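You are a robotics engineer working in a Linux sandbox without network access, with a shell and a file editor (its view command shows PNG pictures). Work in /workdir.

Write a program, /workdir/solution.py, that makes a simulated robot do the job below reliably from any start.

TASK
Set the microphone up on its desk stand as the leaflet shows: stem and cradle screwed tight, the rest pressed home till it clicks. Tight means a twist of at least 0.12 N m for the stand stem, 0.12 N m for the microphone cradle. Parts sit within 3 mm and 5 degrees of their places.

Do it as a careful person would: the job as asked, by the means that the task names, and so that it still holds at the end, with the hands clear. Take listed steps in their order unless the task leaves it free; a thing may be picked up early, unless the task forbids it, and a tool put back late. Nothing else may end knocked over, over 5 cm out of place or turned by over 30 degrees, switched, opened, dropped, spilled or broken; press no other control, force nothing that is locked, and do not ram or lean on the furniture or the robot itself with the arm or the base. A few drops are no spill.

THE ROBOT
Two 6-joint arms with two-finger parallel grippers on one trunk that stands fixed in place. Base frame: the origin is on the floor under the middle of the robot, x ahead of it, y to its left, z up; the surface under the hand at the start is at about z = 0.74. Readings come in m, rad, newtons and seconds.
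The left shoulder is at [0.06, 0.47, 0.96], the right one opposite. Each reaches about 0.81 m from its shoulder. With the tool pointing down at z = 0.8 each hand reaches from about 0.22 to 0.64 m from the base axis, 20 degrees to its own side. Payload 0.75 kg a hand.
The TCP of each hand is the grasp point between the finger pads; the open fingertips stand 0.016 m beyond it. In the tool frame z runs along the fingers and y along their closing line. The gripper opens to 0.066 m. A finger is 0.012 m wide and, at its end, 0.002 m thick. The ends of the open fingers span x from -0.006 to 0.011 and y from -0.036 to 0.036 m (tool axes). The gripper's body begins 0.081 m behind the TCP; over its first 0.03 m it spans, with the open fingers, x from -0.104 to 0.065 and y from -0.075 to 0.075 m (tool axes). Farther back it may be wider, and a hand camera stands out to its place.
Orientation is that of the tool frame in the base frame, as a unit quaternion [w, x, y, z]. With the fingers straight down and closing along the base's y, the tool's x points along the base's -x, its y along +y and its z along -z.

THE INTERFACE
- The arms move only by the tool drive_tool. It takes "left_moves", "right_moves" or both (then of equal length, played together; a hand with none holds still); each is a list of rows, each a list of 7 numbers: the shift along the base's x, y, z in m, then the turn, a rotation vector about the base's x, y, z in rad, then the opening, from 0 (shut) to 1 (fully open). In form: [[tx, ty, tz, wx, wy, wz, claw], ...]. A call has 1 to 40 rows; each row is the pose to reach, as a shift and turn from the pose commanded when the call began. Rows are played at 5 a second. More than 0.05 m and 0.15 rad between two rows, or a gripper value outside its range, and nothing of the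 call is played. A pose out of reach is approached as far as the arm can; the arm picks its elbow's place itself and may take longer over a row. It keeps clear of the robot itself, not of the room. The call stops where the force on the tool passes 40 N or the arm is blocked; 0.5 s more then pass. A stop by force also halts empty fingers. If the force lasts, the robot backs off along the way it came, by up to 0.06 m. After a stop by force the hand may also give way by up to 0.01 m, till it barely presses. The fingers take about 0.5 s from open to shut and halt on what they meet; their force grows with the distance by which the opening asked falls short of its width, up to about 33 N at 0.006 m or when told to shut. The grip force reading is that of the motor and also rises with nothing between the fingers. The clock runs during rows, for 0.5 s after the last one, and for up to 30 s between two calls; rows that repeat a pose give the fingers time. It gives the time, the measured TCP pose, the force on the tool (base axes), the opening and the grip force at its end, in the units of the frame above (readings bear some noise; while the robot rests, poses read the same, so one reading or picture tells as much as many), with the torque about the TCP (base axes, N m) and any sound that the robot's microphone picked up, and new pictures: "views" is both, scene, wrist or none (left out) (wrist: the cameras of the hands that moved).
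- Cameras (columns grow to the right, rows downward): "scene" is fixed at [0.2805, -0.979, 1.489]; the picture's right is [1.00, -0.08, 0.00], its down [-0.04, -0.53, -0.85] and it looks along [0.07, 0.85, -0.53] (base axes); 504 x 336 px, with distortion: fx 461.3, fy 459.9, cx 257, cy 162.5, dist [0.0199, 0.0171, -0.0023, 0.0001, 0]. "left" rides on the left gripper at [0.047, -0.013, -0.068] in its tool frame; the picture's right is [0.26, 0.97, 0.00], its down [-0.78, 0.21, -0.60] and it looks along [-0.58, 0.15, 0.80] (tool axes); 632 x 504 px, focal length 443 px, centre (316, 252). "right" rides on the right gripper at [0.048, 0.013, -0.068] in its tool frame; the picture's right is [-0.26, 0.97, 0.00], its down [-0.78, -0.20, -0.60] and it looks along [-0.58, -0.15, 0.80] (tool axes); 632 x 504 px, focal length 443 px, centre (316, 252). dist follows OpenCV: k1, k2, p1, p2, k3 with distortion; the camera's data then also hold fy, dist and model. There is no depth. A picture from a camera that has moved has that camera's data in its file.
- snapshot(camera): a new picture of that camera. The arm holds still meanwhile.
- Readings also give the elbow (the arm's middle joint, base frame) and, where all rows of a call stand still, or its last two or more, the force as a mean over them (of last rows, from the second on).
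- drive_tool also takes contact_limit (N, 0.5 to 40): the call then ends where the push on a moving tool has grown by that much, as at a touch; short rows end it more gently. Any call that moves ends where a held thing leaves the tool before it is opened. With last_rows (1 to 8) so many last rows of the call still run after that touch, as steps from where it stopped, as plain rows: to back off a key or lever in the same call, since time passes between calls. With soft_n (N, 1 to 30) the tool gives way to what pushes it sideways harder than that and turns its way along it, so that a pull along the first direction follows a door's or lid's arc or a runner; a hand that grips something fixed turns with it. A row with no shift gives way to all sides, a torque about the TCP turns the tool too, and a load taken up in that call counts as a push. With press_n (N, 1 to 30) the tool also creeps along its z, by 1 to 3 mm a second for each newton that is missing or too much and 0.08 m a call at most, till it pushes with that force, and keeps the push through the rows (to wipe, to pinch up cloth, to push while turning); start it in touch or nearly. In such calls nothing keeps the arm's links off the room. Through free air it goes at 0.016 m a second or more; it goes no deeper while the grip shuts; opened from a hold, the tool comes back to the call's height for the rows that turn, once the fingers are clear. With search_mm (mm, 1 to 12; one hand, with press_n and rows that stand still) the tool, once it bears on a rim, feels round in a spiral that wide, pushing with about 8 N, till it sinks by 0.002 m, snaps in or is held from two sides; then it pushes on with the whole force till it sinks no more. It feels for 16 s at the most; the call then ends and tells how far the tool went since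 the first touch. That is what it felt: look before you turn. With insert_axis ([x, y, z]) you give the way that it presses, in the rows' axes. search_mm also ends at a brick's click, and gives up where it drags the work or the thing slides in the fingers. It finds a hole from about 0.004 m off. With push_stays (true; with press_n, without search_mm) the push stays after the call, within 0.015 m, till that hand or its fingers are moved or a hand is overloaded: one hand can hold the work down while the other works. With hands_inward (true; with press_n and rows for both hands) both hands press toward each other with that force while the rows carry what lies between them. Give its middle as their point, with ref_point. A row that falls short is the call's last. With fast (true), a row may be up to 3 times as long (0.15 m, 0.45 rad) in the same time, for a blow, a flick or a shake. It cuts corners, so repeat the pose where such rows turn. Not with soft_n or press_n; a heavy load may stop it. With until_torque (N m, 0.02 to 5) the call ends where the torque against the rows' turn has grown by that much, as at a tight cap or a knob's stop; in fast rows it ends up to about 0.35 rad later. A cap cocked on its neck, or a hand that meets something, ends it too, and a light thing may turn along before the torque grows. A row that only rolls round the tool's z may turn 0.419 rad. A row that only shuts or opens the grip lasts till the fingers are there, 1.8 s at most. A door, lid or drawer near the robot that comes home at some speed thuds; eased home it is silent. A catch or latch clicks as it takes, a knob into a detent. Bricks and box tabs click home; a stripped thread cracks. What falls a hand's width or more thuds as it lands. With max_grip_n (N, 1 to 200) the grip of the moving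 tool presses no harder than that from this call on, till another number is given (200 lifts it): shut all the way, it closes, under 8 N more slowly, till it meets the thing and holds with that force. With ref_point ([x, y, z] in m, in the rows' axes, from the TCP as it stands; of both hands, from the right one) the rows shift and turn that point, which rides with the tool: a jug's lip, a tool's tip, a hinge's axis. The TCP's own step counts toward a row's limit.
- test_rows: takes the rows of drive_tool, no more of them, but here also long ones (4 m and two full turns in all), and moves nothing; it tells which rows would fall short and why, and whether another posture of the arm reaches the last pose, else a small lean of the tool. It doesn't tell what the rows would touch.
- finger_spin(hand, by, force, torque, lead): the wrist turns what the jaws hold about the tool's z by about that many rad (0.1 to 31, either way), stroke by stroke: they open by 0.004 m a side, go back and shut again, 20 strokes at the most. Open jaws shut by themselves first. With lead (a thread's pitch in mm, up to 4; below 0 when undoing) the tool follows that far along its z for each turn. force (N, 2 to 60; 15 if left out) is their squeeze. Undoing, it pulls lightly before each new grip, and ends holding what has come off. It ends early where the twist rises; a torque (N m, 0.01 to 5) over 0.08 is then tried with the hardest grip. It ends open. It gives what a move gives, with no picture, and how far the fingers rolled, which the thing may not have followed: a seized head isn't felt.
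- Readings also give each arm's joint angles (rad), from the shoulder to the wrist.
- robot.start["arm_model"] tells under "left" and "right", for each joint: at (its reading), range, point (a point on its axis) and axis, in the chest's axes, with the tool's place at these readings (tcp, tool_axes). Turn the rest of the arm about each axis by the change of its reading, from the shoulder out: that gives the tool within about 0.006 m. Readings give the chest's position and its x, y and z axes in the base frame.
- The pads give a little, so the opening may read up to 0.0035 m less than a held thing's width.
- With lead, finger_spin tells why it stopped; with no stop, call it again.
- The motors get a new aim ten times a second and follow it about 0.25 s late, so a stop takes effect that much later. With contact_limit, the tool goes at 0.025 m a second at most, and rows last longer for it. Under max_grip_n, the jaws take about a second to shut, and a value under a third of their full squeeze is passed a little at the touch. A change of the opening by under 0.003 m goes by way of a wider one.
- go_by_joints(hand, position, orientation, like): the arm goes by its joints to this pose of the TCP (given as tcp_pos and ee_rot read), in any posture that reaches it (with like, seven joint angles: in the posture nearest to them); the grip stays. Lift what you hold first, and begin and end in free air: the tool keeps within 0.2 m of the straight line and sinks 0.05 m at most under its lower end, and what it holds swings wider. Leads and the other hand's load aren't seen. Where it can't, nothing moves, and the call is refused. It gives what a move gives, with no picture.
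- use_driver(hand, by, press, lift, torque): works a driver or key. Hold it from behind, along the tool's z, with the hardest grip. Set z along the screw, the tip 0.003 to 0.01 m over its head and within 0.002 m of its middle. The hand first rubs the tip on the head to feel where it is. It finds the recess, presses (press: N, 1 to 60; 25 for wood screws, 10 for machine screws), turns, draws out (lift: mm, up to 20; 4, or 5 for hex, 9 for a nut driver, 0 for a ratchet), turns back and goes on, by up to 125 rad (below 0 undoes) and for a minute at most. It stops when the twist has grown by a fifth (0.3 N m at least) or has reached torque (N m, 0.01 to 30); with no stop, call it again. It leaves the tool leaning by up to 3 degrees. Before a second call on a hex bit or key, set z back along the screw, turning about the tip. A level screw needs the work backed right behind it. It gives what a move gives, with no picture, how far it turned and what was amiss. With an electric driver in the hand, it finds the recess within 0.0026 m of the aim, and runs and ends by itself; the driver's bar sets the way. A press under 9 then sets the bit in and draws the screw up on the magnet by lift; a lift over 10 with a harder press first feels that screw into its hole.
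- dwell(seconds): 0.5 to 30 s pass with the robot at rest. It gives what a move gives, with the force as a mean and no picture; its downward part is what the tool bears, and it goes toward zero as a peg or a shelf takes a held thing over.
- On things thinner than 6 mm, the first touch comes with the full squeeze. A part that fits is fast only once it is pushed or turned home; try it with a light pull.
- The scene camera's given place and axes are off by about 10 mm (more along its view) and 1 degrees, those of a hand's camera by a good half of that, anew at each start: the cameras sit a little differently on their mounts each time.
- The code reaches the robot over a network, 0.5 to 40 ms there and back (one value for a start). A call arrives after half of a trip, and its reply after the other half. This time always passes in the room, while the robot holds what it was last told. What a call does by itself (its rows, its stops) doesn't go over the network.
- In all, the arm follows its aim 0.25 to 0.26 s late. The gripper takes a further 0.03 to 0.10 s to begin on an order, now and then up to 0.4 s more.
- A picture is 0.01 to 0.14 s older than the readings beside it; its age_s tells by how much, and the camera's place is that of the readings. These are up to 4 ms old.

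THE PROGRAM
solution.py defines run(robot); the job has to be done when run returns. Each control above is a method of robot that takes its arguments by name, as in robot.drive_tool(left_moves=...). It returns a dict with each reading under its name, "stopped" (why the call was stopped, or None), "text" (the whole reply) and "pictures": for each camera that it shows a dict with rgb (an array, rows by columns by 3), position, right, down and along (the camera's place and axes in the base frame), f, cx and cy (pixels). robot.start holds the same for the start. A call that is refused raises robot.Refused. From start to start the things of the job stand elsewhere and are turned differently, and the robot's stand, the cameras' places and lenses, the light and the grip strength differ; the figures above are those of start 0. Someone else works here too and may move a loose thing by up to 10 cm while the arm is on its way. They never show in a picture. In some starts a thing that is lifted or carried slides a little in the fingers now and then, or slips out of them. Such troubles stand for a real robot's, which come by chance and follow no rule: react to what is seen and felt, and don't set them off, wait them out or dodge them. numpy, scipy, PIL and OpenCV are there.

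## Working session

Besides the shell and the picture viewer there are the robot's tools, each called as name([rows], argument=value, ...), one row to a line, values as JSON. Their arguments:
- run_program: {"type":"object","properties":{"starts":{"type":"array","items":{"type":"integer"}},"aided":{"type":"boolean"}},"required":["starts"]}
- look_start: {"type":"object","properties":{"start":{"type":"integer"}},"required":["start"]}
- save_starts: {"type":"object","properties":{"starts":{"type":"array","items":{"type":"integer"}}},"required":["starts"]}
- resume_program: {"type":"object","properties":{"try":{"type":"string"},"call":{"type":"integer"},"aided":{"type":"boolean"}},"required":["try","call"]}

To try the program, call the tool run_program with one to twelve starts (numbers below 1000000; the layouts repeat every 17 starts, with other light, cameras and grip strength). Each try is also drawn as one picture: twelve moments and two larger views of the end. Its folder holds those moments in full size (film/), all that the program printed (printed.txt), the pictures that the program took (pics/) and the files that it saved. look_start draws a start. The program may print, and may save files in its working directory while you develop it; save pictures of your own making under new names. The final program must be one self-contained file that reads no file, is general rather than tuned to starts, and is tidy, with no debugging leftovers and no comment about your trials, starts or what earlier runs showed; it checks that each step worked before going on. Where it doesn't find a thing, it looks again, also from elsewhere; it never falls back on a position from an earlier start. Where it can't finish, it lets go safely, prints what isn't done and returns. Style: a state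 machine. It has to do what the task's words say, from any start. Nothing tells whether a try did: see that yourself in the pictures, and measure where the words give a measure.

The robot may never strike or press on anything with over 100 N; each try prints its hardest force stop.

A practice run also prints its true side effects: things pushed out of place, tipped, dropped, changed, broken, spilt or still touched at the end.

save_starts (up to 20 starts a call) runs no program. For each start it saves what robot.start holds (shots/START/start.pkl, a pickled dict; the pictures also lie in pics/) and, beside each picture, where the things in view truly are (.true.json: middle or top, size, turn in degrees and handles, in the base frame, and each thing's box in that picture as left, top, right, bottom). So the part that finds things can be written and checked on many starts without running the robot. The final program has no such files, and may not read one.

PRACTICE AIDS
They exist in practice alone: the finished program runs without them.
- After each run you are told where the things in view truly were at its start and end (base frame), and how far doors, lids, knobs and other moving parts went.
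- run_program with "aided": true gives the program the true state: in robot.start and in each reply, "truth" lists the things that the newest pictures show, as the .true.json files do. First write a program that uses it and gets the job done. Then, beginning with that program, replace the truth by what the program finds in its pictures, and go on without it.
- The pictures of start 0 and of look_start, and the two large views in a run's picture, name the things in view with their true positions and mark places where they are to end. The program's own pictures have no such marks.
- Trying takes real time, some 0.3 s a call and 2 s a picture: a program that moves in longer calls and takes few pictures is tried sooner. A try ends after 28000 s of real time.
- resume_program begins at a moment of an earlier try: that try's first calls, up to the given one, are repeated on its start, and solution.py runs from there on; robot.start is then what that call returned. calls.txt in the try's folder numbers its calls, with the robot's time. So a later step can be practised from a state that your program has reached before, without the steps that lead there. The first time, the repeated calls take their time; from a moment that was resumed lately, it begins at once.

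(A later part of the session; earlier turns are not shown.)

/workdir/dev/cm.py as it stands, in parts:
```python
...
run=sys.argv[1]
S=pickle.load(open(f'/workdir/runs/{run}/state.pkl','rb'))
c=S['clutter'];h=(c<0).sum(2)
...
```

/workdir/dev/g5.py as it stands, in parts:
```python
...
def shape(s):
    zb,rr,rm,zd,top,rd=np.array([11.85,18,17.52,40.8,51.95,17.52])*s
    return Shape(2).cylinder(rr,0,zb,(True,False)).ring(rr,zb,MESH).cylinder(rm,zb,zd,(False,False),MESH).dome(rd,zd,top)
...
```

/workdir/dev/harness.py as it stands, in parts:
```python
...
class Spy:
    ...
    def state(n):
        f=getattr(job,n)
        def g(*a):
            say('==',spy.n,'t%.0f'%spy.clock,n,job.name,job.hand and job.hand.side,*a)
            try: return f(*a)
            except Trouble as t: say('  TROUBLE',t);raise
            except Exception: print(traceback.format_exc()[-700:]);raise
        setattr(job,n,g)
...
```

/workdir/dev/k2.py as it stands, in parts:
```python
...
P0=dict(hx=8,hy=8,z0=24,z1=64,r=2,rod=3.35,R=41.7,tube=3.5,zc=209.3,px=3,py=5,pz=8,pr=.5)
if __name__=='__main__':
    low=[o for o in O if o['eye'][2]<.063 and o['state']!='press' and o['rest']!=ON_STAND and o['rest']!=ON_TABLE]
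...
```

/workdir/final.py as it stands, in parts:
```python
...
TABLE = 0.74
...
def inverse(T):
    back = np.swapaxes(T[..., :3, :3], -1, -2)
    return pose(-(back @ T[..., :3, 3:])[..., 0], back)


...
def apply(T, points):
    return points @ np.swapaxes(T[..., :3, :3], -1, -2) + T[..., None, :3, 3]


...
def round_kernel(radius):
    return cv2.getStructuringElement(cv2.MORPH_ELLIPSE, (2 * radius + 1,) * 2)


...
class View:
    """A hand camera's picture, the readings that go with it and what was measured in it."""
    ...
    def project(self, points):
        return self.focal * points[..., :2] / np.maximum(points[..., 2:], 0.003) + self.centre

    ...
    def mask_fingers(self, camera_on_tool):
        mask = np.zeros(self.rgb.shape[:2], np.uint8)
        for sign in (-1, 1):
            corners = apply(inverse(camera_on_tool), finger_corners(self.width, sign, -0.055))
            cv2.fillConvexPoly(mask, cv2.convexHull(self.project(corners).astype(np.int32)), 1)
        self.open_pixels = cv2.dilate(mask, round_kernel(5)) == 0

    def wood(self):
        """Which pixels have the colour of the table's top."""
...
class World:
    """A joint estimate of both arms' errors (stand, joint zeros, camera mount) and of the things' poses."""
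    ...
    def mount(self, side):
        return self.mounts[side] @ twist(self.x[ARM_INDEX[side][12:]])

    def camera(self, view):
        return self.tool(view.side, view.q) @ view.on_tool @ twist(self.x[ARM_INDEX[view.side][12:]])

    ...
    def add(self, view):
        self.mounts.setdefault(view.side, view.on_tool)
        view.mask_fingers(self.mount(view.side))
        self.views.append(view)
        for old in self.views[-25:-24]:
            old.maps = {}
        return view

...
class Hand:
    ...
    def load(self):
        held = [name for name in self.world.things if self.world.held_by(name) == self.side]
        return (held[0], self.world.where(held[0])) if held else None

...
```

View /tmp/cm.png

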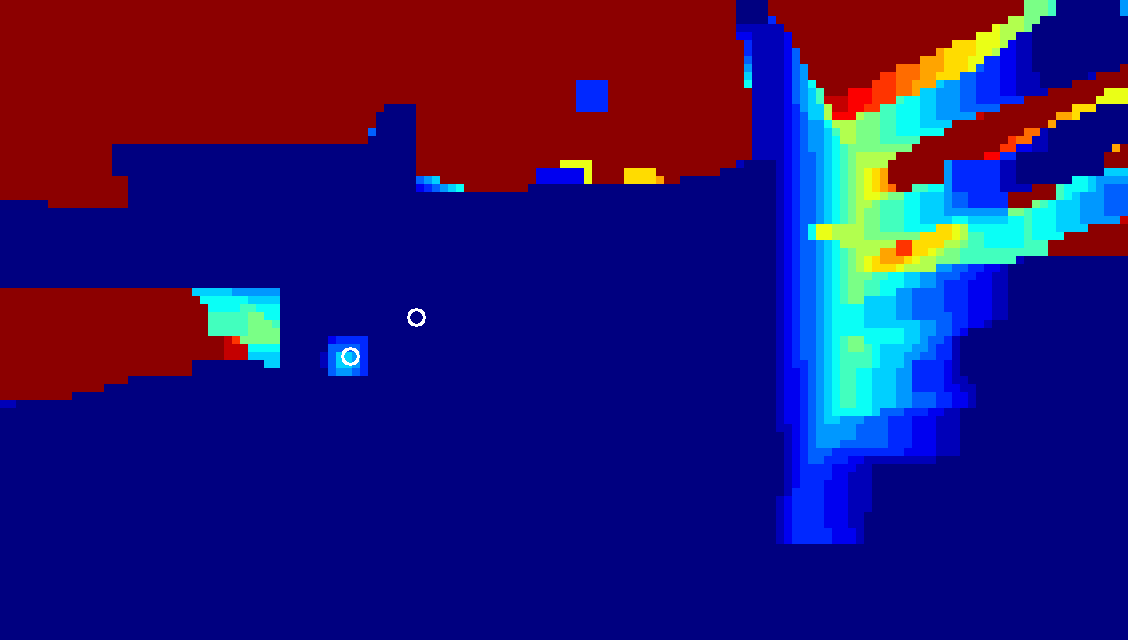

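View /tmp/a.jpg

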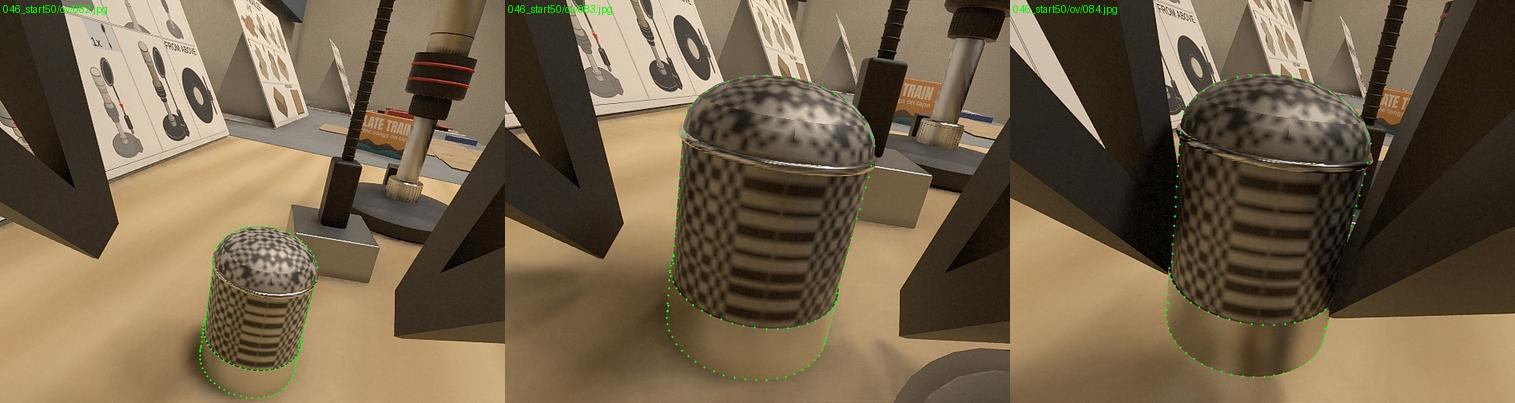

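```bash
cd /workdir; ls shots | head -30; python - <<'EOF'
import json,glob
f=sorted(glob.glob('/workdir/shots/16/**/*.true.json',recursive=True))
print(f)
seen=set()
for g in f:
    d=json.load(open(g))
    for t in (d if isinstance(d,list) else d.get('things',d)):
        if t['name'] not in seen:
            seen.add(t['name']);print({k:v for k,v in t.items() if k!='box'})
EOF
cat src/72_scout.py; sed -n 1,191p src/40_picture.py | grep -n "def wood" -A22
```

```text
0
1
10
11
12
13
14
15
16
2
3
4
5
6
7
8
9
['/workdir/shots/16/pics/000_left.true.json', '/workdir/shots/16/pics/000_right.true.json', '/workdir/shots/16/pics/000_scene.true.json']
{'name': 'stand stem', 'centre': [0.376, 0.161, 0.78], 'size': [0.028, 0.028, 0.081], 'yaw': -131.0, 'tilt': 0, 'foot_top_z': [0.74, 0.821]}
{'name': 'microphone cradle', 'centre': [0.429, -0.163, 0.763], 'size': [0.044, 0.043, 0.046], 'yaw': -44.0, 'tilt': 0, 'foot_top_z': [0.74, 0.786]}
{'name': 'microphone body', 'centre': [0.593, -0.066, 0.799], 'size': [0.03, 0.029, 0.119], 'yaw': -178.0, 'tilt': 0, 'foot_top_z': [0.74, 0.859]}
{'name': 'mesh grille', 'centre': [0.501, 0.185, 0.766], 'size': [0.036, 0.036, 0.052], 'yaw': 65.0, 'tilt': 0, 'foot_top_z': [0.74, 0.792]}
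{'name': 'pop shield', 'centre': [0.484, 0.084, 0.869], 'size': [0.016, 0.084, 0.243], 'yaw': -76.0, 'tilt': 0, 'foot_top_z': [0.748, 0.991]}
{'name': 'thumb nut', 'centre': [0.456, 0.377, 0.892], 'size': [0.025, 0.024, 0.016], 'yaw': -90.0, 'tilt': 0, 'foot_top_z': [0.884, 0.9]}
{'name': 'new valve', 'centre': [0.45, 0.27, 0.791], 'size': [0.032, 0.031, 0.085], 'yaw': -90.0, 'tilt': 0, 'foot_top_z': [0.748, 0.833]}
{'name': 'valve holder', 'centre': [0.45, 0.27, 0.751], 'size': [0.056, 0.056, 0.022], 'yaw': -90.0, 'tilt': 0, 'foot_top_z': [0.74, 0.762]}
{'name': 'valve guard', 'centre': [0.456, 0.445, 0.859], 'size': [0.16, 0.052, 0.049], 'yaw': -90.0, 'tilt': 0, 'foot_top_z': [0.835, 0.884]}
{'name': 'milky valve', 'centre': [0.456, 0.419, 0.828], 'size': [0.032, 0.031, 0.085], 'yaw': -90.0, 'tilt': 0, 'foot_top_z': [0.786, 0.871]}
{'name': 'stand base', 'centre': [0.44, -0.028, 0.758], 'size': [0.126, 0.11, 0.036], 'yaw': -90.0, 'tilt': 0, 'foot_top_z': [0.74, 0.776]}
{'name': 'shield holder', 'centre': [0.484, 0.084, 0.752], 'size': [0.048, 0.048, 0.024], 'yaw': -76.0, 'tilt': 0, 'foot_top_z': [0.74, 0.764]}
{'name': 'preamp gain knob', 'centre': [0.413, 0.381, 0.764], 'handles': [[0.412, 0.381, 0.764]], 'moves': 'turns', 'axis': [1.0, 0.0, 0.0], 'pivot': [0.42, 0.381, 0.764], 'now': -140.0, 'shut_open': [-140.0, 140.0]}
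{'name': 'cassette album', 'centre': [0.435, -0.385, 0.774], 'size': [0.109, 0.017, 0.069], 'yaw': -22.0, 'tilt': 0, 'foot_top_z': [0.74, 0.809]}
{'name': 'valve preamp', 'centre': [0.48, 0.445, 0.817], 'size': [0.19, 0.12, 0.154], 'yaw': -90.0, 'tilt': 0, 'foot_top_z': [0.74, 0.894]}
# ---------------------------------------------------------------- finding the things

WORK_MIDDLE = np.array([0.46, 0.0, TABLE])
WORK_SPAN = (0.24, 0.32)


def turned(step, end=2 * np.pi):
    return pose(R=spin(2, np.arange(0, end, step)))


class Scout:
    """Chooses where to look from, and finds the things."""

    def __init__(self, world, room, hands):
        self.world, self.room, self.hands = world, room, hands
        self.random = np.random.default_rng(2)

    def park(self, hand):
        side = np.sign(SHOULDER[hand.side][1])
        goal = hand.joints(pose((0.26, 0.48 * side, TABLE + 0.37), pointing(-0.9 * side, 0.2)), np.zeros(6))
        if np.abs(goal - hand.q).max() > 0.1:
            hand.travel(goal)

    def use(self, hand):
        """Gets the other hand out of the way."""
        for other in self.hands.values():
            if other is not hand:
                self.park(other)
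        return hand

    def overviews(self, hand, aim, ranges, count=4000):
        """Clear postures from which the camera looks down at about the aim."""
        toward = aim - SHOULDER[hand.side]
        heading = np.arctan2(toward[1], toward[0]) + self.random.uniform(-1.3, 1.3, count)
        along = pointing(heading, self.random.uniform(0.15, 0.85, count))[..., 2]
        R = pointing(heading, np.arccos(-along[:, 2]), self.random.uniform(-1.1, 1.1, count))
        R = R @ spin(2, yaw_of(self.world.mount(hand.side)))
        distance = self.random.uniform(*ranges, (count, 1))
        eyes = aim + self.random.normal(size=(count, 3)) * [0.2, 0.2, 0] * distance - along * distance
        Q = hand.joints(pose(eyes, R) @ inverse(self.world.mount(hand.side)), np.zeros(6))[eyes[:, 0] > 0.2]
        Q = Q[within_range(Q) & (Q[:, 4] > 0.35) & (np.abs(Q[:, 3]) < 1.3) & (Q[:, 2] > 0.55)][:600]
        return Q[self.room.clearance(hand.side, Q, hand.width, hand.load, extra=self.room.unsure()) > 0.025]

    def tour(self, hand, aim, cells, seen, count, ranges):
        """Takes pictures of the aim from unlike postures, covering the cells that were seen least."""
        if not hand.load and hand.claw < 1:
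            hand.grip(FULL_OPENING)
        Q = self.overviews(hand, aim, ranges)
        if not len(Q):
            return []
        tools = self.world.tool(hand.side, Q)
        covered = hand.sees(tools, cells)
        centred = hand.sees(tools, aim + grid([-0.05, 0.05], [-0.05, 0.05], [0.01])).mean(1)
        views, weight = [], [2, 2, 1.5, 1.5, 1.5, 0.7]
        for _ in range(count):
            earlier = np.array([view.q for view in self.world.views[-20:] if view.side == hand.side] + [hand.q])
            unlike = np.linalg.norm((Q[:, None] - earlier) * weight, axis=2)
            gain = covered @ 0.5 ** seen / (0.5 ** seen).sum()
            best = np.argmax(2 * gain + 0.5 * np.minimum(unlike.min(1), 1.6) - 0.12 * unlike[:, -1] + 2 * centred)
            hand.travel(Q[best])
            views.append(hand.view())
            seen += covered[best]
        return views

    def survey(self):
        """Looks the table over with both hands, corrects the arms' readings and finds the things."""
        world = self.world
        world.forget()
        aim, views = WORK_MIDDLE, []
        offsets = grid(*(np.linspace(-s, s, 9) for s in WORK_SPAN), [0.03])
        seen = np.zeros(len(offsets))
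        for hand in self.hands.values():
            self.use(hand)
            own = []
            for count in (2, 5):
                own += self.tour(hand, aim, aim * [0, 1, 0] + WORK_MIDDLE + offsets, seen, count, (0.34, 0.52))
                discs = [(world.camera(view) @ disc.T)[:3, 3] for view in views + own if (disc := world.spot_disc(view))]
                aim = np.r_[np.median(discs, 0)[:2], TABLE] if discs else aim
            if not world.fit_mount(own):
                raise Trouble(f"the {hand.side} camera does not show its fingers")
            views += own
        agreed = world.anchor(views)
        if min(sum(view.side == side for view in agreed) for side in self.hands) < 4:
            raise Missing("base")
        place = world.where("base")[:3, 3]
        del world.things["base"]
        world.put("base", world.search(SHAPES["base"], views, turned(0.1), place[None])[0], spread=FRESH)
        world.observe(views)
        middle = WORK_MIDDLE + place * Y
        for name in ("shield", "cradle", "grille", "body", "stem"):
            world.lost[name] = middle, dict.fromkeys([name] + ["holder"] * (name == "shield"), pose())
            self.adopt(name, views, self.best_fit(name, views, [self.standing(name, views, middle, WORK_SPAN)]), CLEARLY_SEEN)
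        world.observe(views, (3,))
        self.room.map_clutter(views)

    def standing(self, name, views, middle, span):
        """The likeliest pose of a thing that stands upright within span of the middle, and what it rests on."""
        world = self.world
        rough = SHAPES[{"shield": "rod", "base": "disc"}.get(name, name)]
        T, = world.search(rough, views, pose()[None], world.free_places(middle, span, 0.004))
        if rough is not SHAPES[name]:
            T, = world.search(SHAPES[name], views, turned(0.05), T[:3, 3] + grid(*[[-0.002, 0, 0.002]] * 2, [0]))
        return T, ON_TABLE if T[2, 3] == TABLE else FALLEN

    def guesses(self, name, views, middle, span):
        """The ways in which a missing thing may have come to rest: upright, in its holder, on the stand or fallen."""
        world, shape = self.world, SHAPES[name]
        yield self.standing(name, views, middle, span)
        if name == "shield" and "holder" in world.things:
            yield world.where("holder"), ON_STAND
        if name in PARTS and "base" in world.things and PARTS[name].partner in world.group("base"):
            heights = grid([0], [0], np.arange(0, PARTS[name].entry + 0.003, 0.002))
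            yield world.search(shape, views, world.where("base")[None] @ PARTS[name].seat, heights)[0], ON_STAND
        for pitch in FALLEN_PITCHES.get(name, ()):
            stances = turned(0.26 if pitch < np.pi else 7) @ shape.stance(pitch)
            for T in world.search(shape, views, stances, world.free_places(middle, span, 0.006), 5, 6):
                yield world.polish(shape, views, T, self.random), FALLEN

    def best_fit(self, name, views, guesses):
        """Fits a missing thing to the views from each guess. Returns the best fit's quality, pose and rest."""
        world, fits = self.world, []
        known = dict(world.things)
        for T, rest in guesses:
            self.suppose(name, views, T, rest)
            fits.append((world.shows(views, name) or 0, world.where(name), rest))
            world.things = dict(known)
        world.observe(views, (4,))
        return max(fits, key=lambda fit: fit[0])

    def suppose(self, name, views, T, rest):
        world = self.world
        world.put(name, T, rest, spread=FRESH if rest == ON_TABLE else 4)
        for other, offset in world.lost[name][1].items():
            if rest == ON_TABLE or name == "base":
                world.fix(other, name, offset)
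        world.observe(views, (5, 4))

    def adopt(self, name, views, fit, least):
        """Notes a missing thing's place if the fit's quality is at least so good."""
        if fit[0] > least:
            self.suppose(name, views, *fit[1:])
            del self.world.lost[name]
        return fit[0] > least

    def look_round(self, name, aim, span, count, ranges, turn=0):
        """Takes pictures of the table about an aim and fits a missing thing to them. Returns the views and the fit."""
        hands = sorted(self.hands.values(), key=lambda hand: (bool(hand.load), np.linalg.norm(SHOULDER[hand.side] - aim)))
        cells = aim + grid(*[np.linspace(-span, span, 7)] * 2, [0.03])
        views = self.tour(self.use(hands[turn]), aim, cells, np.zeros(len(cells)), count, ranges)
        if not views:
            return views, (0,)
        self.world.observe(views)
        return views, self.best_fit(name, views, self.guesses(name, views, aim, (span, span)))

    def find(self, name):
        """Looks for a missing thing, from farther afield each time, and checks from close by what looks like it."""
        middle = np.r_[self.world.lost[name][0][:2], TABLE]
        for attempt, span in enumerate((0.15, 0.22, 0.35)):
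            views, fit = self.look_round(name, middle, span, 3 + attempt, (0.3 + 0.03 * attempt, 0.48), attempt % 2)
            if fit[0] > SEEN:
                place = SHAPES[name].middle(fit[1])
                self.world.lost[name] = np.r_[place[:2], self.world.lost[name][0][2]], self.world.lost[name][1]
                if fit[0] < SURELY_SEEN or fit[2] == FALLEN:
                    near = 0.18 + SHAPES[name].height / 2
                    close, check = self.look_round(name, np.r_[place[:2], TABLE], 0.036, 3, (near, near + 0.1))
                    views, fit = views + close, check if close else fit
                if self.adopt(name, views, fit, (SEEN + CLEARLY_SEEN) / 2):
                    return self.room.map_clutter(views)
        raise NotFound(f"the {name} cannot be found")

    def inspect(self, name):
        """Looks at a part on the stand from two sides, and whether the things about are still in their places."""
        world, T = self.world, self.world.where(name)
        hand = min(self.hands.values(), key=lambda hand: np.linalg.norm(hand.tool[:3, 3] - T[:3, 3]))
        points = np.vstack([T[:3, 3] + grid([0], [0], [0, 0.05]), apply(world.where("base"), grid([-0.04, 0.06], [-0.04, 0.04], [0.01]))])
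        views = self.tour(hand, points[:3].mean(0), points, np.zeros(len(points)), 2, (0.24, 0.34))
        if not views:
            raise Trouble(f"the {name} cannot be looked at")
        on_base = inverse(world.where("base")) @ T
        self.fit(views[0], "base")
        world.renew(name, world.where("base") @ on_base)
        self.fit(views[0], name)
        world.observe(views, (4, 3))
        if (world.shows(views, name) or 0) < SEEN:
            raise Missing(name)
        for other in set(world.things) - {"holder", name, *world.group("base")}:
            if (world.shows(views, other) or 1) < SEEN / 2:
                world.lose(other, world.where(other)[:3, 3])

    def peek(self, hand, T, name, points):
        """Looks past the load at points of a thing, from a clear pose near to a tool pose."""
        shift = self.random.normal(size=(3000, 3)) * self.random.uniform(0, 0.06, (3000, 1))
        pitch, yaw = self.random.uniform(-0.1, 0.7, 3000), self.random.normal(size=3000) * 0.15
        tools = pose(T[:3, 3] + shift, spin(2, yaw) @ T[:3, :3] @ spin(1, pitch))
        Q = hand.joints(tools, hand.joints(T, np.zeros(6)))
        steep = np.minimum(unit((tools @ self.world.mount(hand.side))[:, :3, 3] - points.mean(0))[:, 2], 0.8)
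        score = hand.sees(tools, points).mean(1) + 1.2 * steep
        score -= 3 * np.linalg.norm(shift, axis=1) + 0.4 * np.hypot(pitch, yaw)
        best = np.argsort(np.where(within_range(Q) & (Q[:, 2] > 0.5), -score, 9))[:400]
        clear = self.room.clearance(hand.side, Q[best], hand.width, hand.load) > 0.015
        if not clear.any():
            raise Trouble(f"the {name} cannot be looked at")
        hand.travel(Q[best[clear][0]])
        self.glance(hand, name, hand.load[0])

    def glance(self, hand, *names):
        """Takes a close picture and fits a thing to it, and the others named if they are in view."""
        self.fit(hand.view(), *names)

    def fit(self, view, *names):
        for name in names:
            if (name == names[0] or self.world.in_view(view, name)) and not self.world.refit(view, name):
                raise Missing(name)
52:    def wood(self):
53-        """Which pixels have the colour of the table's top."""
54-        if "wood" not in self.maps:
55-            red, green, blue = cv2.split(np.log(blur(self.rgb.astype(np.float32), 1.2) + 4))
56-            warmth, tint, light = red - blue, green - (red + blue) / 2, (red + green + blue) / 3
57-            likely = (warmth > 0.35) & (warmth < 0.95) & (np.abs(tint - 0.1) < 0.08) & (light > 4.2)
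58-            usual = [np.median(x[likely]) if likely.any() else 9 for x in (warmth, tint, light)]
59-            self.maps["wood"] = ((np.abs(warmth - usual[0]) < 0.22) & (np.abs(tint - usual[1]) < 0.05)
60-                                 & (light > usual[2] - 0.75))
61-        return self.maps["wood"]
62-
63-    def edge_maps(self, reach):
64-        """For eight directions, how much more edge lies within reach of a pixel than is usual round it."""
65-        if reach not in self.maps:
66-            image = blur(self.rgb.astype(np.float32), 1.0)
67-            gx, gy = cv2.Sobel(image, -1, 1, 0) / 4, cv2.Sobel(image, -1, 0, 1) / 4
68-            a, b = blur((gx * gx - gy * gy).mean(2), 1.0), blur((2 * gx * gy).mean(2), 1.0)
69-            size = np.hypot(a, b) + 1e-6
70-            contrast = np.maximum(np.sqrt(size) - 2, 0) / (image.mean(2) + 30)
71-            strength = contrast / (contrast + 0.08)
72-            maps = []
73-            for angle in np.arange(8, dtype=np.float32) * np.pi / 4:
74-                edge = strength * np.maximum(0, (a * np.cos(angle) + b * np.sin(angle)) / size) ** 3
```

```bash
cd /workdir; cat src/00_head.py src/10_geom.py src/20_arm.py; sed -n 1,62p src/40_picture.py; cat src/50_world.py
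```

```text
"""Sets the microphone up on its desk stand: stem, cradle, body, grille and pop shield, in that order.

The hand cameras find the parts by their outlines. The same pictures correct the arms' readings, and
every grasp and every joint is preceded by a close look. A state machine (class Job) runs the steps,
checks each one and goes back a step when a check fails.
"""
import copy
import functools
from dataclasses import dataclass

import cv2
import numpy as np
from scipy import ndimage

TABLE = 0.74
MM = 0.001
X, Y, Z = np.eye(3)
# ---------------------------------------------------------------- geometry

def rot(vector):
    return cv2.Rodrigues(np.array(vector, float))[0]


def unrot(matrix):
    return cv2.Rodrigues(np.ascontiguousarray(matrix))[0].ravel()


def from_quaternion(q):
    w, v = q[0], np.array(q[1:], float)
    size = np.linalg.norm(v)
    return rot(v / max(size, 1e-12) * 2 * np.arctan2(size, w))


def spin(axis, angle):
    """Rotations about one coordinate axis, for any array of angles."""
    angle = np.asarray(angle, float)
    i, j = (axis + 1) % 3, (axis + 2) % 3
    R = np.zeros(angle.shape + (3, 3))
    R[..., axis, axis] = 1
    R[..., i, i] = R[..., j, j] = np.cos(angle)
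    R[..., j, i] = np.sin(angle)
    R[..., i, j] = -R[..., j, i]
    return R


def pose(p=(0, 0, 0), R=np.eye(3)):
    p = np.asarray(p, float)
    T = np.zeros(np.broadcast_shapes(p.shape[:-1], R.shape[:-2]) + (4, 4))
    T[..., :3, :3], T[..., :3, 3], T[..., 3, 3] = R, p, 1
    return T


def inverse(T):
    back = np.swapaxes(T[..., :3, :3], -1, -2)
    return pose(-(back @ T[..., :3, 3:])[..., 0], back)


def shifted(T, shift):
    return pose(T[..., :3, 3] + shift, T[..., :3, :3])


def twist(x):
    return pose(x[:3], rot(x[3:]))


def untwist(T):
    return np.r_[T[:3, 3], unrot(T[:3, :3])]


def adjoint(T):
    A = np.zeros((6, 6))
    A[:3, :3] = A[3:, 3:] = T[:3, :3]
    A[:3, 3:] = np.cross(T[:3, 3], T[:3, :3].T).T
    return A


def apply(T, points):
    return points @ np.swapaxes(T[..., :3, :3], -1, -2) + T[..., None, :3, 3]


def unit(v):
    return v / (np.linalg.norm(v, axis=-1, keepdims=True) + 1e-12)


def wrap(angle, period=2 * np.pi):
    return (angle + period / 2) % period - period / 2


def yaw_of(T):
    return np.arctan2(T[1, 0], T[0, 0])


def lean_of(T):
    return np.arccos(np.clip(T[..., 2, 2], -1, 1))


def pointing(heading, tilt, roll=0.0):
    """The tool's axes when it points down, leans by tilt toward heading and is rolled about its z."""
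    return spin(2, heading) @ spin(1, -np.asarray(tilt)) @ np.diag([-1.0, 1.0, -1.0]) @ spin(2, roll)


def grid(*axes):
    return np.stack(np.meshgrid(*axes, indexing="ij"), -1).reshape(-1, len(axes))


class Solids:
    """A set of boxes and cylinders (round about their own z)."""

    def __init__(self, frames=(), halves=(), rounds=()):
        self.frames = np.array(frames, float).reshape(-1, 4, 4)
        self.halves = np.array(halves, float).reshape(-1, 3)
        self.rounds = np.array(rounds, bool)
        self.back = inverse(self.frames)

    @staticmethod
    def join(sets):
        return Solids(*map(np.concatenate, zip(*((s.frames, s.halves, s.rounds) for s in sets))))

    def __add__(self, other):
        return Solids.join([self, other])

    def placed(self, T):
        return Solids(T @ self.frames, self.halves, self.rounds)

    def spans(self):
        """The lowest and the highest z of each solid."""
        half = (np.abs(self.frames[:, 2, :3]) * self.halves).sum(1)
        return self.frames[:, 2, 3] - half, self.frames[:, 2, 3] + half

    def distance(self, points):
        if not len(self.frames):
            return np.ones(len(points))
        p = np.abs(apply(self.back.astype(np.float32), points.astype(np.float32)))
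        p[self.rounds, :, 0] = np.hypot(p[self.rounds, :, 0], p[self.rounds, :, 1])
        p[self.rounds, :, 1] = 0
        p -= self.halves[:, None].astype(np.float32)
        return (np.linalg.norm(np.maximum(p, 0), axis=2) + np.minimum(p.max(2), 0)).min(0)

    def hides(self, eye, points):
        """Whether the line of sight to each point passes through a solid."""
        start = apply(self.back, eye[None])
        ray = apply(self.back, points) - start + 1e-12
        half = self.halves[:, None] - 0.35 * MM
        ends = (-half - start) / ray, (half - start) / ray
        enter, leave = np.minimum(*ends).max(2), np.maximum(*ends).min(2)
        a, b = (ray[..., :2] ** 2).sum(2), (ray[..., :2] * start[..., :2]).sum(2)
        root = np.sqrt(np.maximum(b * b - a * ((start[..., :2] ** 2).sum(2) - half[..., 0] ** 2), 0))
        enter = np.where(self.rounds[:, None], np.maximum(enter, (-b - root) / a), enter)
        leave = np.where(self.rounds[:, None], np.minimum(leave, (-b + root) / a), leave)
        return ((enter < leave) & (enter < 1) & (leave > 0)).any(0)
# ---------------------------------------------------------------- the arm and its gripper

SHOULDER = {"left": np.array([0.06, 0.47, 0.96]), "right": np.array([0.06, -0.47, 0.96])}
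JOINT_SIGN = {"left": np.array([-1, 1, 1, -1, 1, -1]), "right": np.ones(6)}
JOINT_AXIS = (2, 1, 1, 2, 1, 2)
LINKS = np.array([[0, 0, 0], [0.05955, 0, 0.3], [0, 0, 0.2], [0, 0, 0.1], [0, 0, 0.1047], [0, 0, 0.095]])
JOINT_LOW = np.array([-2.9, -1.7, 0.36, -2.0, -1.7, -2.93])
JOINT_HIGH = np.array([2.9, 1.21, 2.9, 2.0, 2.1, 2.93])
FULL_OPENING = 0.066
PAD = np.array([2.5, 0, 6]) * MM


def chain(side, q):
    """The tool's pose and the joints' points and axes, for any array of joint angles."""
    R, p = np.eye(3), np.broadcast_to(SHOULDER[side], q.shape[:-1] + (3,))
    points, axes = [], []
    for j, axis in enumerate(JOINT_AXIS):
        R = R @ spin(axis, q[..., j])
        points.append(p)
        axes.append(R[..., axis])
        p = p + R @ LINKS[j]
    return pose(p, R), np.stack(points, -2), np.stack(axes, -2)


def jacobian(side, q):
    T, points, axes = chain(side, q)
    return np.hstack([np.cross(axes, T[:3, 3] - points), axes]).T


def solve_joints(side, T, near=np.zeros(6)):
    """Joint angles for tool poses (nan out of reach), with the wrist flipped as it is nearer to near."""
    wrist = T[..., :3, 3] - LINKS[4:, 2].sum() * T[..., :3, 2] - SHOULDER[side]
    upper, fore = np.linalg.norm(LINKS[1]), LINKS[2:4, 2].sum()
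    kink = np.arctan2(LINKS[1, 0], LINKS[1, 2])
    cosine = ((wrist ** 2).sum(-1) - upper ** 2 - fore ** 2) / (2 * upper * fore)
    bend = np.where(np.abs(cosine) <= 1, np.arccos(np.clip(cosine, -1, 1)), np.nan)
    q1 = np.arctan2(wrist[..., 1], wrist[..., 0])
    q2 = (np.arctan2(np.hypot(wrist[..., 0], wrist[..., 1]), wrist[..., 2]) - kink
          - np.arctan2(fore * np.sin(bend), upper + fore * np.cos(bend)))
    q3 = bend + kink
    M = np.swapaxes(spin(2, q1) @ spin(1, q2 + q3), -1, -2) @ T[..., :3, :3]
    q4, q5, q6 = np.arctan2(M[..., 1, 2], M[..., 0, 2]), lean_of(M), np.arctan2(M[..., 2, 1], -M[..., 2, 0])
    one = np.stack([q1, q2, q3, q4, q5, q6], -1)
    other = np.stack([q1, q2, q3, wrap(q4 + np.pi), -q5, wrap(q6 + np.pi)], -1)
    first = np.abs(one - near)[..., 3:5].sum(-1) <= np.abs(other - near)[..., 3:5].sum(-1)
    return np.where(first[..., None], one, other)


def within_range(q):
    return ((q > JOINT_LOW) & (q < JOINT_HIGH)).all(-1)


def pad_height(hold):
    """How high on a thing the pads are, for a tool pose in its axes."""
    return apply(hold, PAD[None])[0, 2]


def finger_corners(width, sign, root=-0.04):
    """One finger as a wedge in the tool's axes: four corners at its tip, four at z = root."""
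    tip = np.array([[-1.1, -0.3, 15], [8.8, -0.3, 15], [8.8, 1.5, 15], [-1.1, 1.5, 15]]) * MM
    wide = np.array([[-20.7, 5.1, -40], [19.8, 5.1, -40], [19.8, 25.3, -40], [-20.7, 25.3, -40]]) * MM
    corners = np.vstack([tip, tip + (wide - tip) * (0.015 - root) / 0.055])
    return (corners + Y * width / 2) * [1, sign, 1]


def fingers_hide(width, eye, points):
    """Whether a finger lies between the eye and each point (tool axes)."""
    hidden = np.zeros(len(points), bool)
    for sign in (-1, 1):
        corners = finger_corners(width, sign, -0.062)
        a, b, c = corners[[[0, 4, 0, 1, 2, 3], [1, 5, 1, 2, 3, 0], [2, 6, 4, 5, 6, 7]]]
        normal = unit(np.cross(b - a, c - a))
        normal *= np.sign(((a - corners.mean(0)) * normal).sum(1))[:, None]
        slope = (points - eye) @ normal.T + 1e-12
        t = (((a - eye) * normal).sum(1) + 0.6 * MM) / slope
        enter, leave = np.where(slope < 0, t, -9).max(1), np.where(slope > 0, t, 9).min(1)
        hidden |= (enter < leave) & (enter < 1) & (leave > 0)
    return hidden
# ---------------------------------------------------------------- one picture

GAMMA = 2.2


def camera_pose(shot):
    u, _, v = np.linalg.svd(np.column_stack([shot["right"], shot["down"], shot["along"]]))
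    return pose(shot["position"], u @ v)


def blur(image, sigma):
    return cv2.GaussianBlur(image, (0, 0), sigma)


def round_kernel(radius):
    return cv2.getStructuringElement(cv2.MORPH_ELLIPSE, (2 * radius + 1,) * 2)


def direction_bin(normals):
    return np.round(np.arctan2(normals[:, 1], normals[:, 0]) * 8 / np.pi).astype(int) % 8


class View:
    """A hand camera's picture, the readings that go with it and what was measured in it."""

    def __init__(self, side, shot, q, width):
        self.side, self.q, self.width = side, q, width
        self.rgb = np.asarray(shot["rgb"])
        self.size = np.array(self.rgb.shape[1::-1])
        self.focal, self.centre = shot["f"], np.array([shot["cx"], shot["cy"]]) - 0.5
        self.on_tool = inverse(chain(side, q)[0]) @ camera_pose(shot)
        self.sightings, self.block, self.maps = {}, None, {}
        self.open_pixels = np.ones(self.rgb.shape[:2], bool)

    def project(self, points):
        return self.focal * points[..., :2] / np.maximum(points[..., 2:], 0.003) + self.centre

    def lookup(self, image, pixels, layer=None):
        """The image's values at the pixels, and which of them are in the picture and off the fingers."""
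        whole = np.clip(pixels + 0.5, 0, self.size - 1).astype(np.int32)
        column, row = whole[..., 0], whole[..., 1]
        shown = ((whole > 0) & (whole < self.size - 1)).all(-1) & self.open_pixels[row, column]
        return image[row, column] if layer is None else image[layer, row, column], shown

    def mask_fingers(self, camera_on_tool):
        mask = np.zeros(self.rgb.shape[:2], np.uint8)
        for sign in (-1, 1):
            corners = apply(inverse(camera_on_tool), finger_corners(self.width, sign, -0.055))
            cv2.fillConvexPoly(mask, cv2.convexHull(self.project(corners).astype(np.int32)), 1)
        self.open_pixels = cv2.dilate(mask, round_kernel(5)) == 0

    def wood(self):
        """Which pixels have the colour of the table's top."""
        if "wood" not in self.maps:
            red, green, blue = cv2.split(np.log(blur(self.rgb.astype(np.float32), 1.2) + 4))
            warmth, tint, light = red - blue, green - (red + blue) / 2, (red + green + blue) / 3
            likely = (warmth > 0.35) & (warmth < 0.95) & (np.abs(tint - 0.1) < 0.08) & (light > 4.2)
            usual = [np.median(x[likely]) if likely.any() else 9 for x in (warmth, tint, light)]
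            self.maps["wood"] = ((np.abs(warmth - usual[0]) < 0.22) & (np.abs(tint - usual[1]) < 0.05)
                                 & (light > usual[2] - 0.75))
        return self.maps["wood"]

# ---------------------------------------------------------------- what is known of the arms and the things

ARM_ERROR = np.r_[4 * MM, 4 * MM, 4 * MM, 0.006, 0.006, 0.01,
                  np.radians([0.8, 0.6, 0.7, 2.5, 1.6, 2.5]),
                  5 * MM, 5 * MM, 7 * MM, 0.008, 0.008, 0.008]
ARM_INDEX = {"left": np.arange(18), "right": np.arange(18, 36)}
VIEW_ERROR = np.array([0.25 * MM] * 3 + [0.0006] * 3)
SEEN, CLEARLY_SEEN, SURELY_SEEN = 0.22, 0.34, 0.45
DECISIVE = 9
FRESH = np.array([7, 7, 0.2, 0.25, 0.25, 3])


def doubt(across, up=0.1 * MM, lean=0.001, yaw=0.001):
    """How far off a pose may be, along and about its own axes."""
    return np.array([across, across, up, lean, lean, yaw])


ON_TABLE, ON_STAND, IN_HAND, HELD_OUT, FALLEN = "on the table", "on the stand", "in a hand", "held out", "fallen"
UNREST = {
    ON_TABLE: doubt(1.5 * MM, 0.5 * MM, 0.004, 0.012),
    ON_STAND: doubt(1.2 * MM, 2 * MM, 0.006),
    IN_HAND: doubt(1.2 * MM, 1.5 * MM, 0.012, 0.03),
    HELD_OUT: doubt(2 * MM, 3 * MM, 0.02, 0.05),
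    FALLEN: doubt(2 * MM, 0.5 * MM, 0.012, 0.04),
}
SHIFTS = {
    ON_TABLE: grid(*[range(-8, 9, 4)] * 2, [0]) * MM,
    ON_STAND: grid(*[[-4, 0, 4]] * 2, range(-8, 9, 4)) * MM,
    IN_HAND: np.vstack([grid(*[[-3, 0, 3]] * 2, [-4, 0]), grid([0], [0], range(-50, 10, 4))]) * MM,
    HELD_OUT: grid(*[range(-8, 9, 4)] * 2, range(-12, 13, 4)) * MM,
    FALLEN: grid(*[range(-10, 11, 4)] * 2, [0]) * MM,
}
SWIVELS = pose(R=spin(2, np.linspace(-0.3, 0.3, 8)))
SLIDES = np.array([pose(PAD + (x, 0, z), spin(1, angle)) @ pose(-PAD)
                   for x, z, angle in grid([-0.005, 0, 0.005], [0, 0.005], [-0.36, -0.24, -0.12, 0.12, 0.24, 0.36])])


@dataclass(eq=False)
class Spot:
    """A pose that a thing kept for a while: in the room, or in the axes of the tool on one side."""
    guess: np.ndarray
    index: np.ndarray
    rest: str
    side: str


class World:
    """A joint estimate of both arms' errors (stand, joint zeros, camera mount) and of the things' poses."""

    def __init__(self):
        self.views, self.mounts = [], {}
        self.forget()

    def forget(self):
        self.x, self.spread = np.zeros(36), np.tile(ARM_ERROR, 2)
        self.things, self.lost = {}, {}
        for view in self.views:
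            view.sightings, view.block = {}, None

    def stand(self, side):
        return pose(SHOULDER[side]) @ twist(self.x[ARM_INDEX[side][:6]]) @ pose(-SHOULDER[side])

    def zeros(self, side):
        return self.x[ARM_INDEX[side][6:12]]

    def tool(self, side, q):
        return self.stand(side) @ chain(side, q + self.zeros(side))[0]

    def joints(self, side, T, near=np.zeros(6)):
        return solve_joints(side, inverse(self.stand(side)) @ T, near) - self.zeros(side)

    def mount(self, side):
        return self.mounts[side] @ twist(self.x[ARM_INDEX[side][12:]])

    def camera(self, view):
        return self.tool(view.side, view.q) @ view.on_tool @ twist(self.x[ARM_INDEX[view.side][12:]])

    def new_spot(self, T, rest, side, spread):
        if rest in (ON_TABLE, ON_STAND):
            T = pose([*T[:2, 3], TABLE if rest == ON_TABLE else T[2, 3]], spin(2, yaw_of(T)))
        self.x, self.spread = np.r_[self.x, np.zeros(6)], np.r_[self.spread, UNREST[rest] * spread]
        return Spot(T, len(self.x) - 6 + np.arange(6), rest, side)

    def put(self, name, T, rest=ON_TABLE, side=None, spread=1.0):
        """Gives a thing a spot of its own: level and at its middle if it has fallen, between the pads if it is held."""
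        spot = {FALLEN: pose(SHAPES[name].middle(T)), IN_HAND: T @ pose(pad_height(inverse(T)) * Z)}.get(rest, T)
< truncated lines 377-415 >
...= [name for name in self.things if name not in without and not self.held_by(name)]
        return Solids.join(SHAPES[name].solids.placed(self.where(name)) for name in standing)

    def add(self, view):
        self.mounts.setdefault(view.side, view.on_tool)
        view.mask_fingers(self.mount(view.side))
        self.views.append(view)
        for old in self.views[-25:-24]:
            old.maps = {}
        return view

    def linearise(self, view, tolerance):
        """A view's share of the normal equations, with the view's own small pose error taken out."""
        side = view.side
        camera, mount, stand = self.camera(view), self.mount(side), self.stand(side)
        _, points, axes = chain(side, view.q + self.zeros(side))
        moves = np.hstack([adjoint(pose(SHOULDER[side])),
                           adjoint(stand) @ np.hstack([np.cross(points, axes), axes]).T, adjoint(camera)])
        spots = [spot for spot in view.sightings if spot]
        index = np.concatenate([ARM_INDEX[side]] + [spot.index for spot in spots])
        H = np.diag(np.r_[np.zeros(len(index)), VIEW_ERROR ** -2])
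        g = np.zeros(len(H))
        for spot, seen in view.sightings.items():
            J = np.zeros((6, len(H)))
            T = self.spot_pose(spot) if spot else pose()
            if spot and not spot.side:
                J[:, :18] = -adjoint(inverse(T)) @ moves
                J[:, -6:] = J[:, 12:18]
                T = inverse(camera) @ T
            else:
                T = inverse(mount) @ T
                J[:, 12:18] = -adjoint(inverse(T))
            if spot:
                first = 18 + 6 * spots.index(spot)
                J[:, first:first + 6] = np.eye(6)
            d = untwist(inverse(seen.T) @ T)
            seen.misfit = (d - seen.best) @ seen.H @ (d - seen.best)
            weight = 1 / (1 + seen.misfit / tolerance)
            H += weight * J.T @ seen.H @ J
            g += weight * J.T @ (seen.b - seen.H @ d)
        share = H[:-6, -6:] @ np.linalg.inv(H[-6:, -6:])
        return index, H[:-6, :-6] - share @ H[-6:, :-6], g[:-6] - share @ g[-6:], self.x[index]

    def solve(self, tolerance=60.0):
        H, g = np.diag(self.spread ** -2), -self.x / self.spread ** 2
        for view in self.views:
            if not view.block or np.abs(self.x[view.block[0]] - view.block[3]).max() > 0.001:
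                view.block = self.linearise(view, tolerance)
            index, block, pull, at = view.block
            H[np.ix_(index, index)] += block
            g[index] += pull - block @ (self.x[index] - at)
        self.x = self.x + np.linalg.solve(H, g)

    def before_camera(self, view, name):
        """The pose of a thing's spot in a camera's axes."""
        spot = self.things[name][0]
        return inverse(self.mount(view.side) if spot.side else self.camera(view)) @ self.spot_pose(spot)

    def edges(self, view, name, T):
        """The edges that a thing's group shows when its spot is at T before the camera, in the spot's axes."""
        mount, group = self.mount(view.side), self.group(name)
        solids = {other: SHAPES[other].solids.placed((T if other in group else self.before_camera(view, other)) @ offset)
                  for other, (spot, offset) in self.things.items() if spot.side in (None, view.side)}
        edges = []
        for member, offset in group.items():
            points, tangents, kinds = SHAPES[member].outline(inverse(T @ offset)[:3, 3])
            near = apply(T @ offset, points)
            others = Solids.join(solid for other, solid in solids.items() if other != member)
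            seen = ~(others.hides(np.zeros(3), near) | fingers_hide(view.width, mount[:3, 3], apply(mount, near)))
            edges.append((apply(offset, points[seen]), tangents[seen] @ offset[:3, :3].T, kinds[seen]))
        return [np.concatenate(x) for x in zip(*edges)]

    def follow(self, view, name, T, reaches, loose):
        """Pulls a spot before the camera on to the edges in one picture. Returns the last Sighting or None."""
        seen, start = None, T
        for reach in reaches:
            seen = view.measure(T, *self.edges(view, name, T), reach, loose, untwist(inverse(T) @ start))
            if not seen:
                break
            T = seen.pose
        return seen

    def observe(self, views, reaches=(5, 4, 3)):
        """Fits all things that stand in the room to the views and updates the estimate."""
        standing = {spot: name for name, (spot, _) in self.things.items() if not spot.side}
        for reach in reaches:
            for view in views:
                view.sightings, view.block = {}, None
                for spot, name in standing.items():
                    T = self.before_camera(view, name)
                    far = reach * np.linalg.norm(T[:3, 3]) / view.focal
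                    seen = self.follow(view, name, T, [reach], doubt(far, far, 0.02, 0.05))
                    if seen and seen.quality > SEEN:
                        view.sightings[spot] = seen
            self.solve()

    def in_view(self, view, name):
        T = self.before_camera(view, name)
        pixels, _, usable = view.edge_pixels(T, *self.edges(view, name, T)[:2])
        return (usable & ((pixels > 8) & (pixels < view.size - 8)).all(1)).sum() >= 40

    def quality(self, view, name):
        """How well a thing's edges show in a view about where it is believed to be (None if out of sight)."""
        seen = self.follow(view, name, self.before_camera(view, name), (5, 3), doubt(0.5 * MM, 0.3 * MM, 0.003, 0.01))
        return seen.quality if seen and seen.count >= 30 else None

    def shows(self, views, name):
        """The usual quality of a thing in those views that have it in sight, or None."""
        qualities = [quality for view in views if (quality := self.quality(view, name)) is not None]
        return np.median(qualities) if qualities else None

    def likely_poses(self, view, name):
        """Poses before the camera to which a thing's spot may have been shifted, turned or have slid in the fingers."""
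        spot, expected = self.things[name][0], self.before_camera(view, name)
        poses = [expected @ pose(SHIFTS[spot.rest])]
        if name == "base":
            poses.append(expected @ SWIVELS)
        if spot.side:
            poses.append(inverse(self.mount(spot.side)) @ SLIDES @ self.spot_pose(spot))
        return np.vstack(poses)

    def refit(self, view, name):
        """Fits a thing anew to a close view, also some way off where it is expected. Returns whether it shows."""
        spot, expected = self.things[name][0], self.before_camera(view, name)
        loose, camera = UNREST[spot.rest], self.spot_pose(spot) @ inverse(expected)
        guess = spot.guess if spot.rest == IN_HAND else self.spot_pose(spot)

        def merit(seen):
            off = untwist(inverse(expected) @ seen.pose) / loose
            return seen.support - min(off @ off / 3, DECISIVE)

        def ranked(starts, reaches):
            fits = (self.follow(view, name, T, reaches, loose) for T in starts)
            return sorted(filter(None, fits), key=merit, reverse=True)

        rough = ranked(self.likely_poses(view, name), (12, 7))[:4]
        fits = ranked([expected] + [seen.pose for seen in rough], (7, 5, 3))
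        if not fits or fits[0].quality < SEEN:
            return False
        best = fits[0]
        moved = best.surprise(inverse(camera) @ guess, loose) > (16 if spot.side else 36)
        spot = self.renew(name, camera @ best.pose if moved else guess)
        self.x[spot.index] = untwist(inverse(spot.guess) @ camera @ best.pose)
        view.sightings[spot], view.block = best, None
        self.solve()
        return True

    def fit_mount(self, views):
        """Finds where a camera sits from the fingers, which stay put in its pictures while all else moves."""
        stack = np.array([view.rgb for view in views])
        light = stack.max((0, 3))
        dark = cv2.morphologyEx(np.uint8(light < 0.55 * np.percentile(light, 75)), cv2.MORPH_OPEN, round_kernel(3))
        plain = np.full_like(stack[0], 200)
        for contour in sorted(cv2.findContours(dark, cv2.RETR_EXTERNAL, cv2.CHAIN_APPROX_SIMPLE)[0],
                              key=cv2.contourArea)[-2:]:
            cv2.fillConvexPoly(plain, cv2.convexHull(contour), (30, 30, 30))
        still = self.add(copy.copy(views[-1]))
        for image, reaches in ((plain, (70, 50, 30, 20, 10, 6)), (stack.mean(0), (4, 3))):
            still.rgb, still.maps = image, {}
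            for reach in reaches:
                mount = self.mount(still.side)
                seen = still.measure(inverse(mount), *still.finger_outline(mount), reach, ARM_ERROR[12:] * 2)
                still.sightings, still.block = {None: seen}, None
                self.solve(np.inf)
        for view in views:
            view.mask_fingers(self.mount(view.side))
        return seen.quality > 0.3

    def spot_disc(self, view):
        """Looks for the base as a dark disc on the wood, which works while the camera's pose is still rough."""
        step, corner = 0.004, np.array([0.15, -0.5, TABLE + 0.006])
        cells = corner + step * grid(np.arange(150), np.arange(250), [0])
        back = inverse(self.camera(view))
        pixels = view.project(apply(back, cells))
        wood, shown = view.lookup(view.wood(), pixels)
        red = view.lookup(view.rgb[..., 0], pixels)[0]
        dark = ~wood & (red < 0.75 * np.median(red[wood & shown]) if (wood & shown).any() else False)
        wood, dark, shown = (np.float32(x & shown).reshape(150, 250) for x in (wood, dark, shown))
        radius = np.hypot(*np.mgrid[-20:21, -20:21]) * step
        best, found = 0.6, None
        for scale in (0.86, 0.93, 1.0, 1.07, 1.15):
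            score = 1.0
            for image, inner, outer in ((dark, 0.035, 0.055), (wood, 0.061, 0.07)):
                kernel = np.float32((radius > inner * scale) & (radius < outer * scale))
                share = [cv2.filter2D(x, -1, kernel / kernel.sum(), borderType=cv2.BORDER_CONSTANT)
                         for x in (image, shown)]
                score = score * share[0] / np.maximum(share[1], 0.7)
            if score.max() > best:
                best, found = score.max(), back @ pose(cells[score.argmax()] - 0.006 * scale * Z)
                found[:3, 3] /= scale
        if found is None:
            return None
        mount = self.mount(view.side)
        for reach in (10, 8, 6, 4, 3, 3):
            edges = SHAPES["disc"].outline(inverse(found)[:3, 3])
            shown = ~fingers_hide(view.width, mount[:3, 3], apply(mount @ found, edges[0]))
            seen = view.measure(found, *(x[shown] for x in edges), reach, doubt(0.01, 0.01, 0.03))
            if not seen:
                return None
            found = seen.pose
        return seen if seen.quality > 0.5 and seen.count > 50 else None

    def anchor(self, views):
        """A first correction of the arms from the base's disc alone. Returns the views that agree on it."""
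        discs = {view: seen for view in views if (seen := self.spot_disc(view))}
        if len(discs) < 4:
            return []
        middle = np.median([(self.camera(view) @ seen.T)[:3, 3] for view, seen in discs.items()], 0)
        self.put("base", pose(middle), spread=FRESH * [5, 5, 1, 1, 1, 0.01])
        for view, seen in discs.items():
            view.sightings = {self.things["base"][0]: seen}
        for tolerance in (1e4, 3e3, 1e3, 300, 100, 30, 30):
            for view in discs:
                view.block = None
            self.solve(tolerance)
        return [view for view, seen in discs.items() if seen.misfit < 150]

    def scan(self, shape, views, poses, reach):
        """How well the views show a shape's edges at each of some poses with about the same axes."""
        total, count = np.zeros(len(poses)), np.zeros(len(poses))
        tiles = np.round((poses[:, :2, 3] - poses[:, :2, 3].mean(0)) / 0.07) @ [1000, 1]
        for view in views:
            before = inverse(self.camera(view)) @ poses
            for tile in np.unique(tiles):
                inside = np.flatnonzero(tiles == tile)
                T = pose(before[inside, :3, 3].mean(0), before[0, :3, :3])
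                if (np.abs(view.project(T[:3, 3]) - view.centre) > view.size * 0.8).any():
                    continue
                points, tangents, _ = shape.outline(inverse(T)[:3, 3])
                _, normals, usable = view.edge_pixels(T, points, tangents)
                keep = np.flatnonzero(usable)
                keep = keep[np.linspace(0, len(keep) - 1, min(len(keep), 70)).astype(int)]
                pixels = view.project(apply(np.float32(before[inside]), np.float32(points[keep])))
                edge, shown = view.lookup(view.edge_maps(reach), pixels, direction_bin(normals[keep]))
                total[inside] += (edge * shown).sum(1) / max(len(keep), 1) / 100
                count[inside] += shown.sum(1) / max(len(keep), 1)
        return total / (count + 0.15 * len(views))

    def free_places(self, middle, span, step):
        """Points within span of the middle on which a thing may rest: on the free table or on the base."""
        cells = middle * [1, 1, 0] + grid(*(np.arange(-s, s + 1e-6, step) for s in span), [TABLE])
        solids = self.solids()
        cells[solids.distance(cells + DISC_TOP / 2 * Z) < 0, 2] += DISC_TOP
        room = solids.distance(cells + 0.01 * Z)
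        return cells[room >= min(0.008, room.max())]

    def search(self, shape, views, stances, cells, reach=3, count=1):
        """The few unlike poses, of all stances at all cells, at which the views show a shape best."""
        poses = shifted(stances[:, None], cells)
        scores = np.array([self.scan(shape, views, row, reach) for row in poses])
        best = []
        for _ in range(count):
            best.append(poses.reshape(-1, 4, 4)[scores.argmax()])
            scores[np.abs((poses - best[-1])[..., :3, 2:] * [0.03, 1]).max((2, 3)) < 0.02] = -1
        return best

    def polish(self, shape, views, T, random):
        """Improves the rough pose of a resting thing by random trials in ever smaller steps."""
        middle, lean = pose(shape.height / 2 * Z), min(0.15, 0.02 / shape.height)
        level, solids = (T @ middle)[2, 2:], self.solids()
        for size in np.geomspace(1, 0.12, 14):
            step = random.normal(size=(6, 200)) * np.linspace(0, 1.5 * size, 200)
            R = spin(0, lean * step[3]) @ spin(1, lean * step[4]) @ spin(2, 0.3 * bool(shape.tubes) * step[5])
            trials = T @ middle @ pose(0.007 * step[:3].T, R) @ inverse(middle)
            raised = np.abs((trials @ middle)[:, 2, 2:] - level) @ [0.2, 3] * (0.2 if shape.tubes else 1)
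            sunk = solids.distance((trials @ middle)[:, :3, 3]) < 0
            T = trials[np.argmax(self.scan(shape, views, trials, 5 if size > 0.4 else 3) - raised - sunk)]
        return T
```

```bash
cd /workdir; cat > dev/cl.py <<'EOF'
import sys,pickle,glob,json,numpy as np,cv2
sys.path.insert(0,'/workdir')
import final as F
from final import *
def load(run,n=None):
    S=pickle.load(open(f'/workdir/runs/{run}/state.pkl','rb'))
    w=World();w.x=S['x'].copy();w.mounts=S['mounts']
    V=[]
    for d in S['views'][:n]:
        v=View.__new__(View);v.side,v.q,v.width,v.on_tool,v.rgb,v.focal=(d[k] for k in('side','q','width','on_tool','rgb','focal'))
        v.size=np.array(v.rgb.shape[1::-1]);v.centre=v.size/2-.5;v.sightings={};v.block=None;v.maps={}
        v.mask_fingers(w.mount(v.side));V.append(v)
    return S,w,V
if __name__=='__main__':
    S,w,V=load(sys.argv[1],18);p=np.array(eval(sys.argv[2]))
    tiles=[]
    for i,v in enumerate(V):
        near=apply(inverse(w.camera(v)),np.array([[*p,TABLE+.05]]));u=v.project(near)[0]
        if near[0,2]<.05 or (abs(u-v.centre)>v.size/2+20).any(): continue
        bare=cv2.morphologyEx(np.uint8(v.wood()),cv2.MORPH_OPEN,round_kernel(4))>0
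        a=v.rgb[...,::-1].copy();b=a.copy();b[bare&v.open_pixels]=(0,255,0)
        M=np.float32([[1.5,0,110-1.5*u[0]],[0,1.5,130-1.5*u[1]]])
        t=np.vstack([cv2.warpAffine(x,M,(220,260))[::-1,::-1] for x in(a,b)]).copy();cv2.putText(t,str(i),(3,15),0,.5,(0,0,255));tiles.append(t)
    cv2.imwrite('/tmp/a.jpg',np.hstack(tiles))
EOF
export OMP_NUM_THREADS=1; python dev/cl.py 046_start50 '(0.448,0.268)'
```

```text
(no output)
```

View /tmp/a.jpg

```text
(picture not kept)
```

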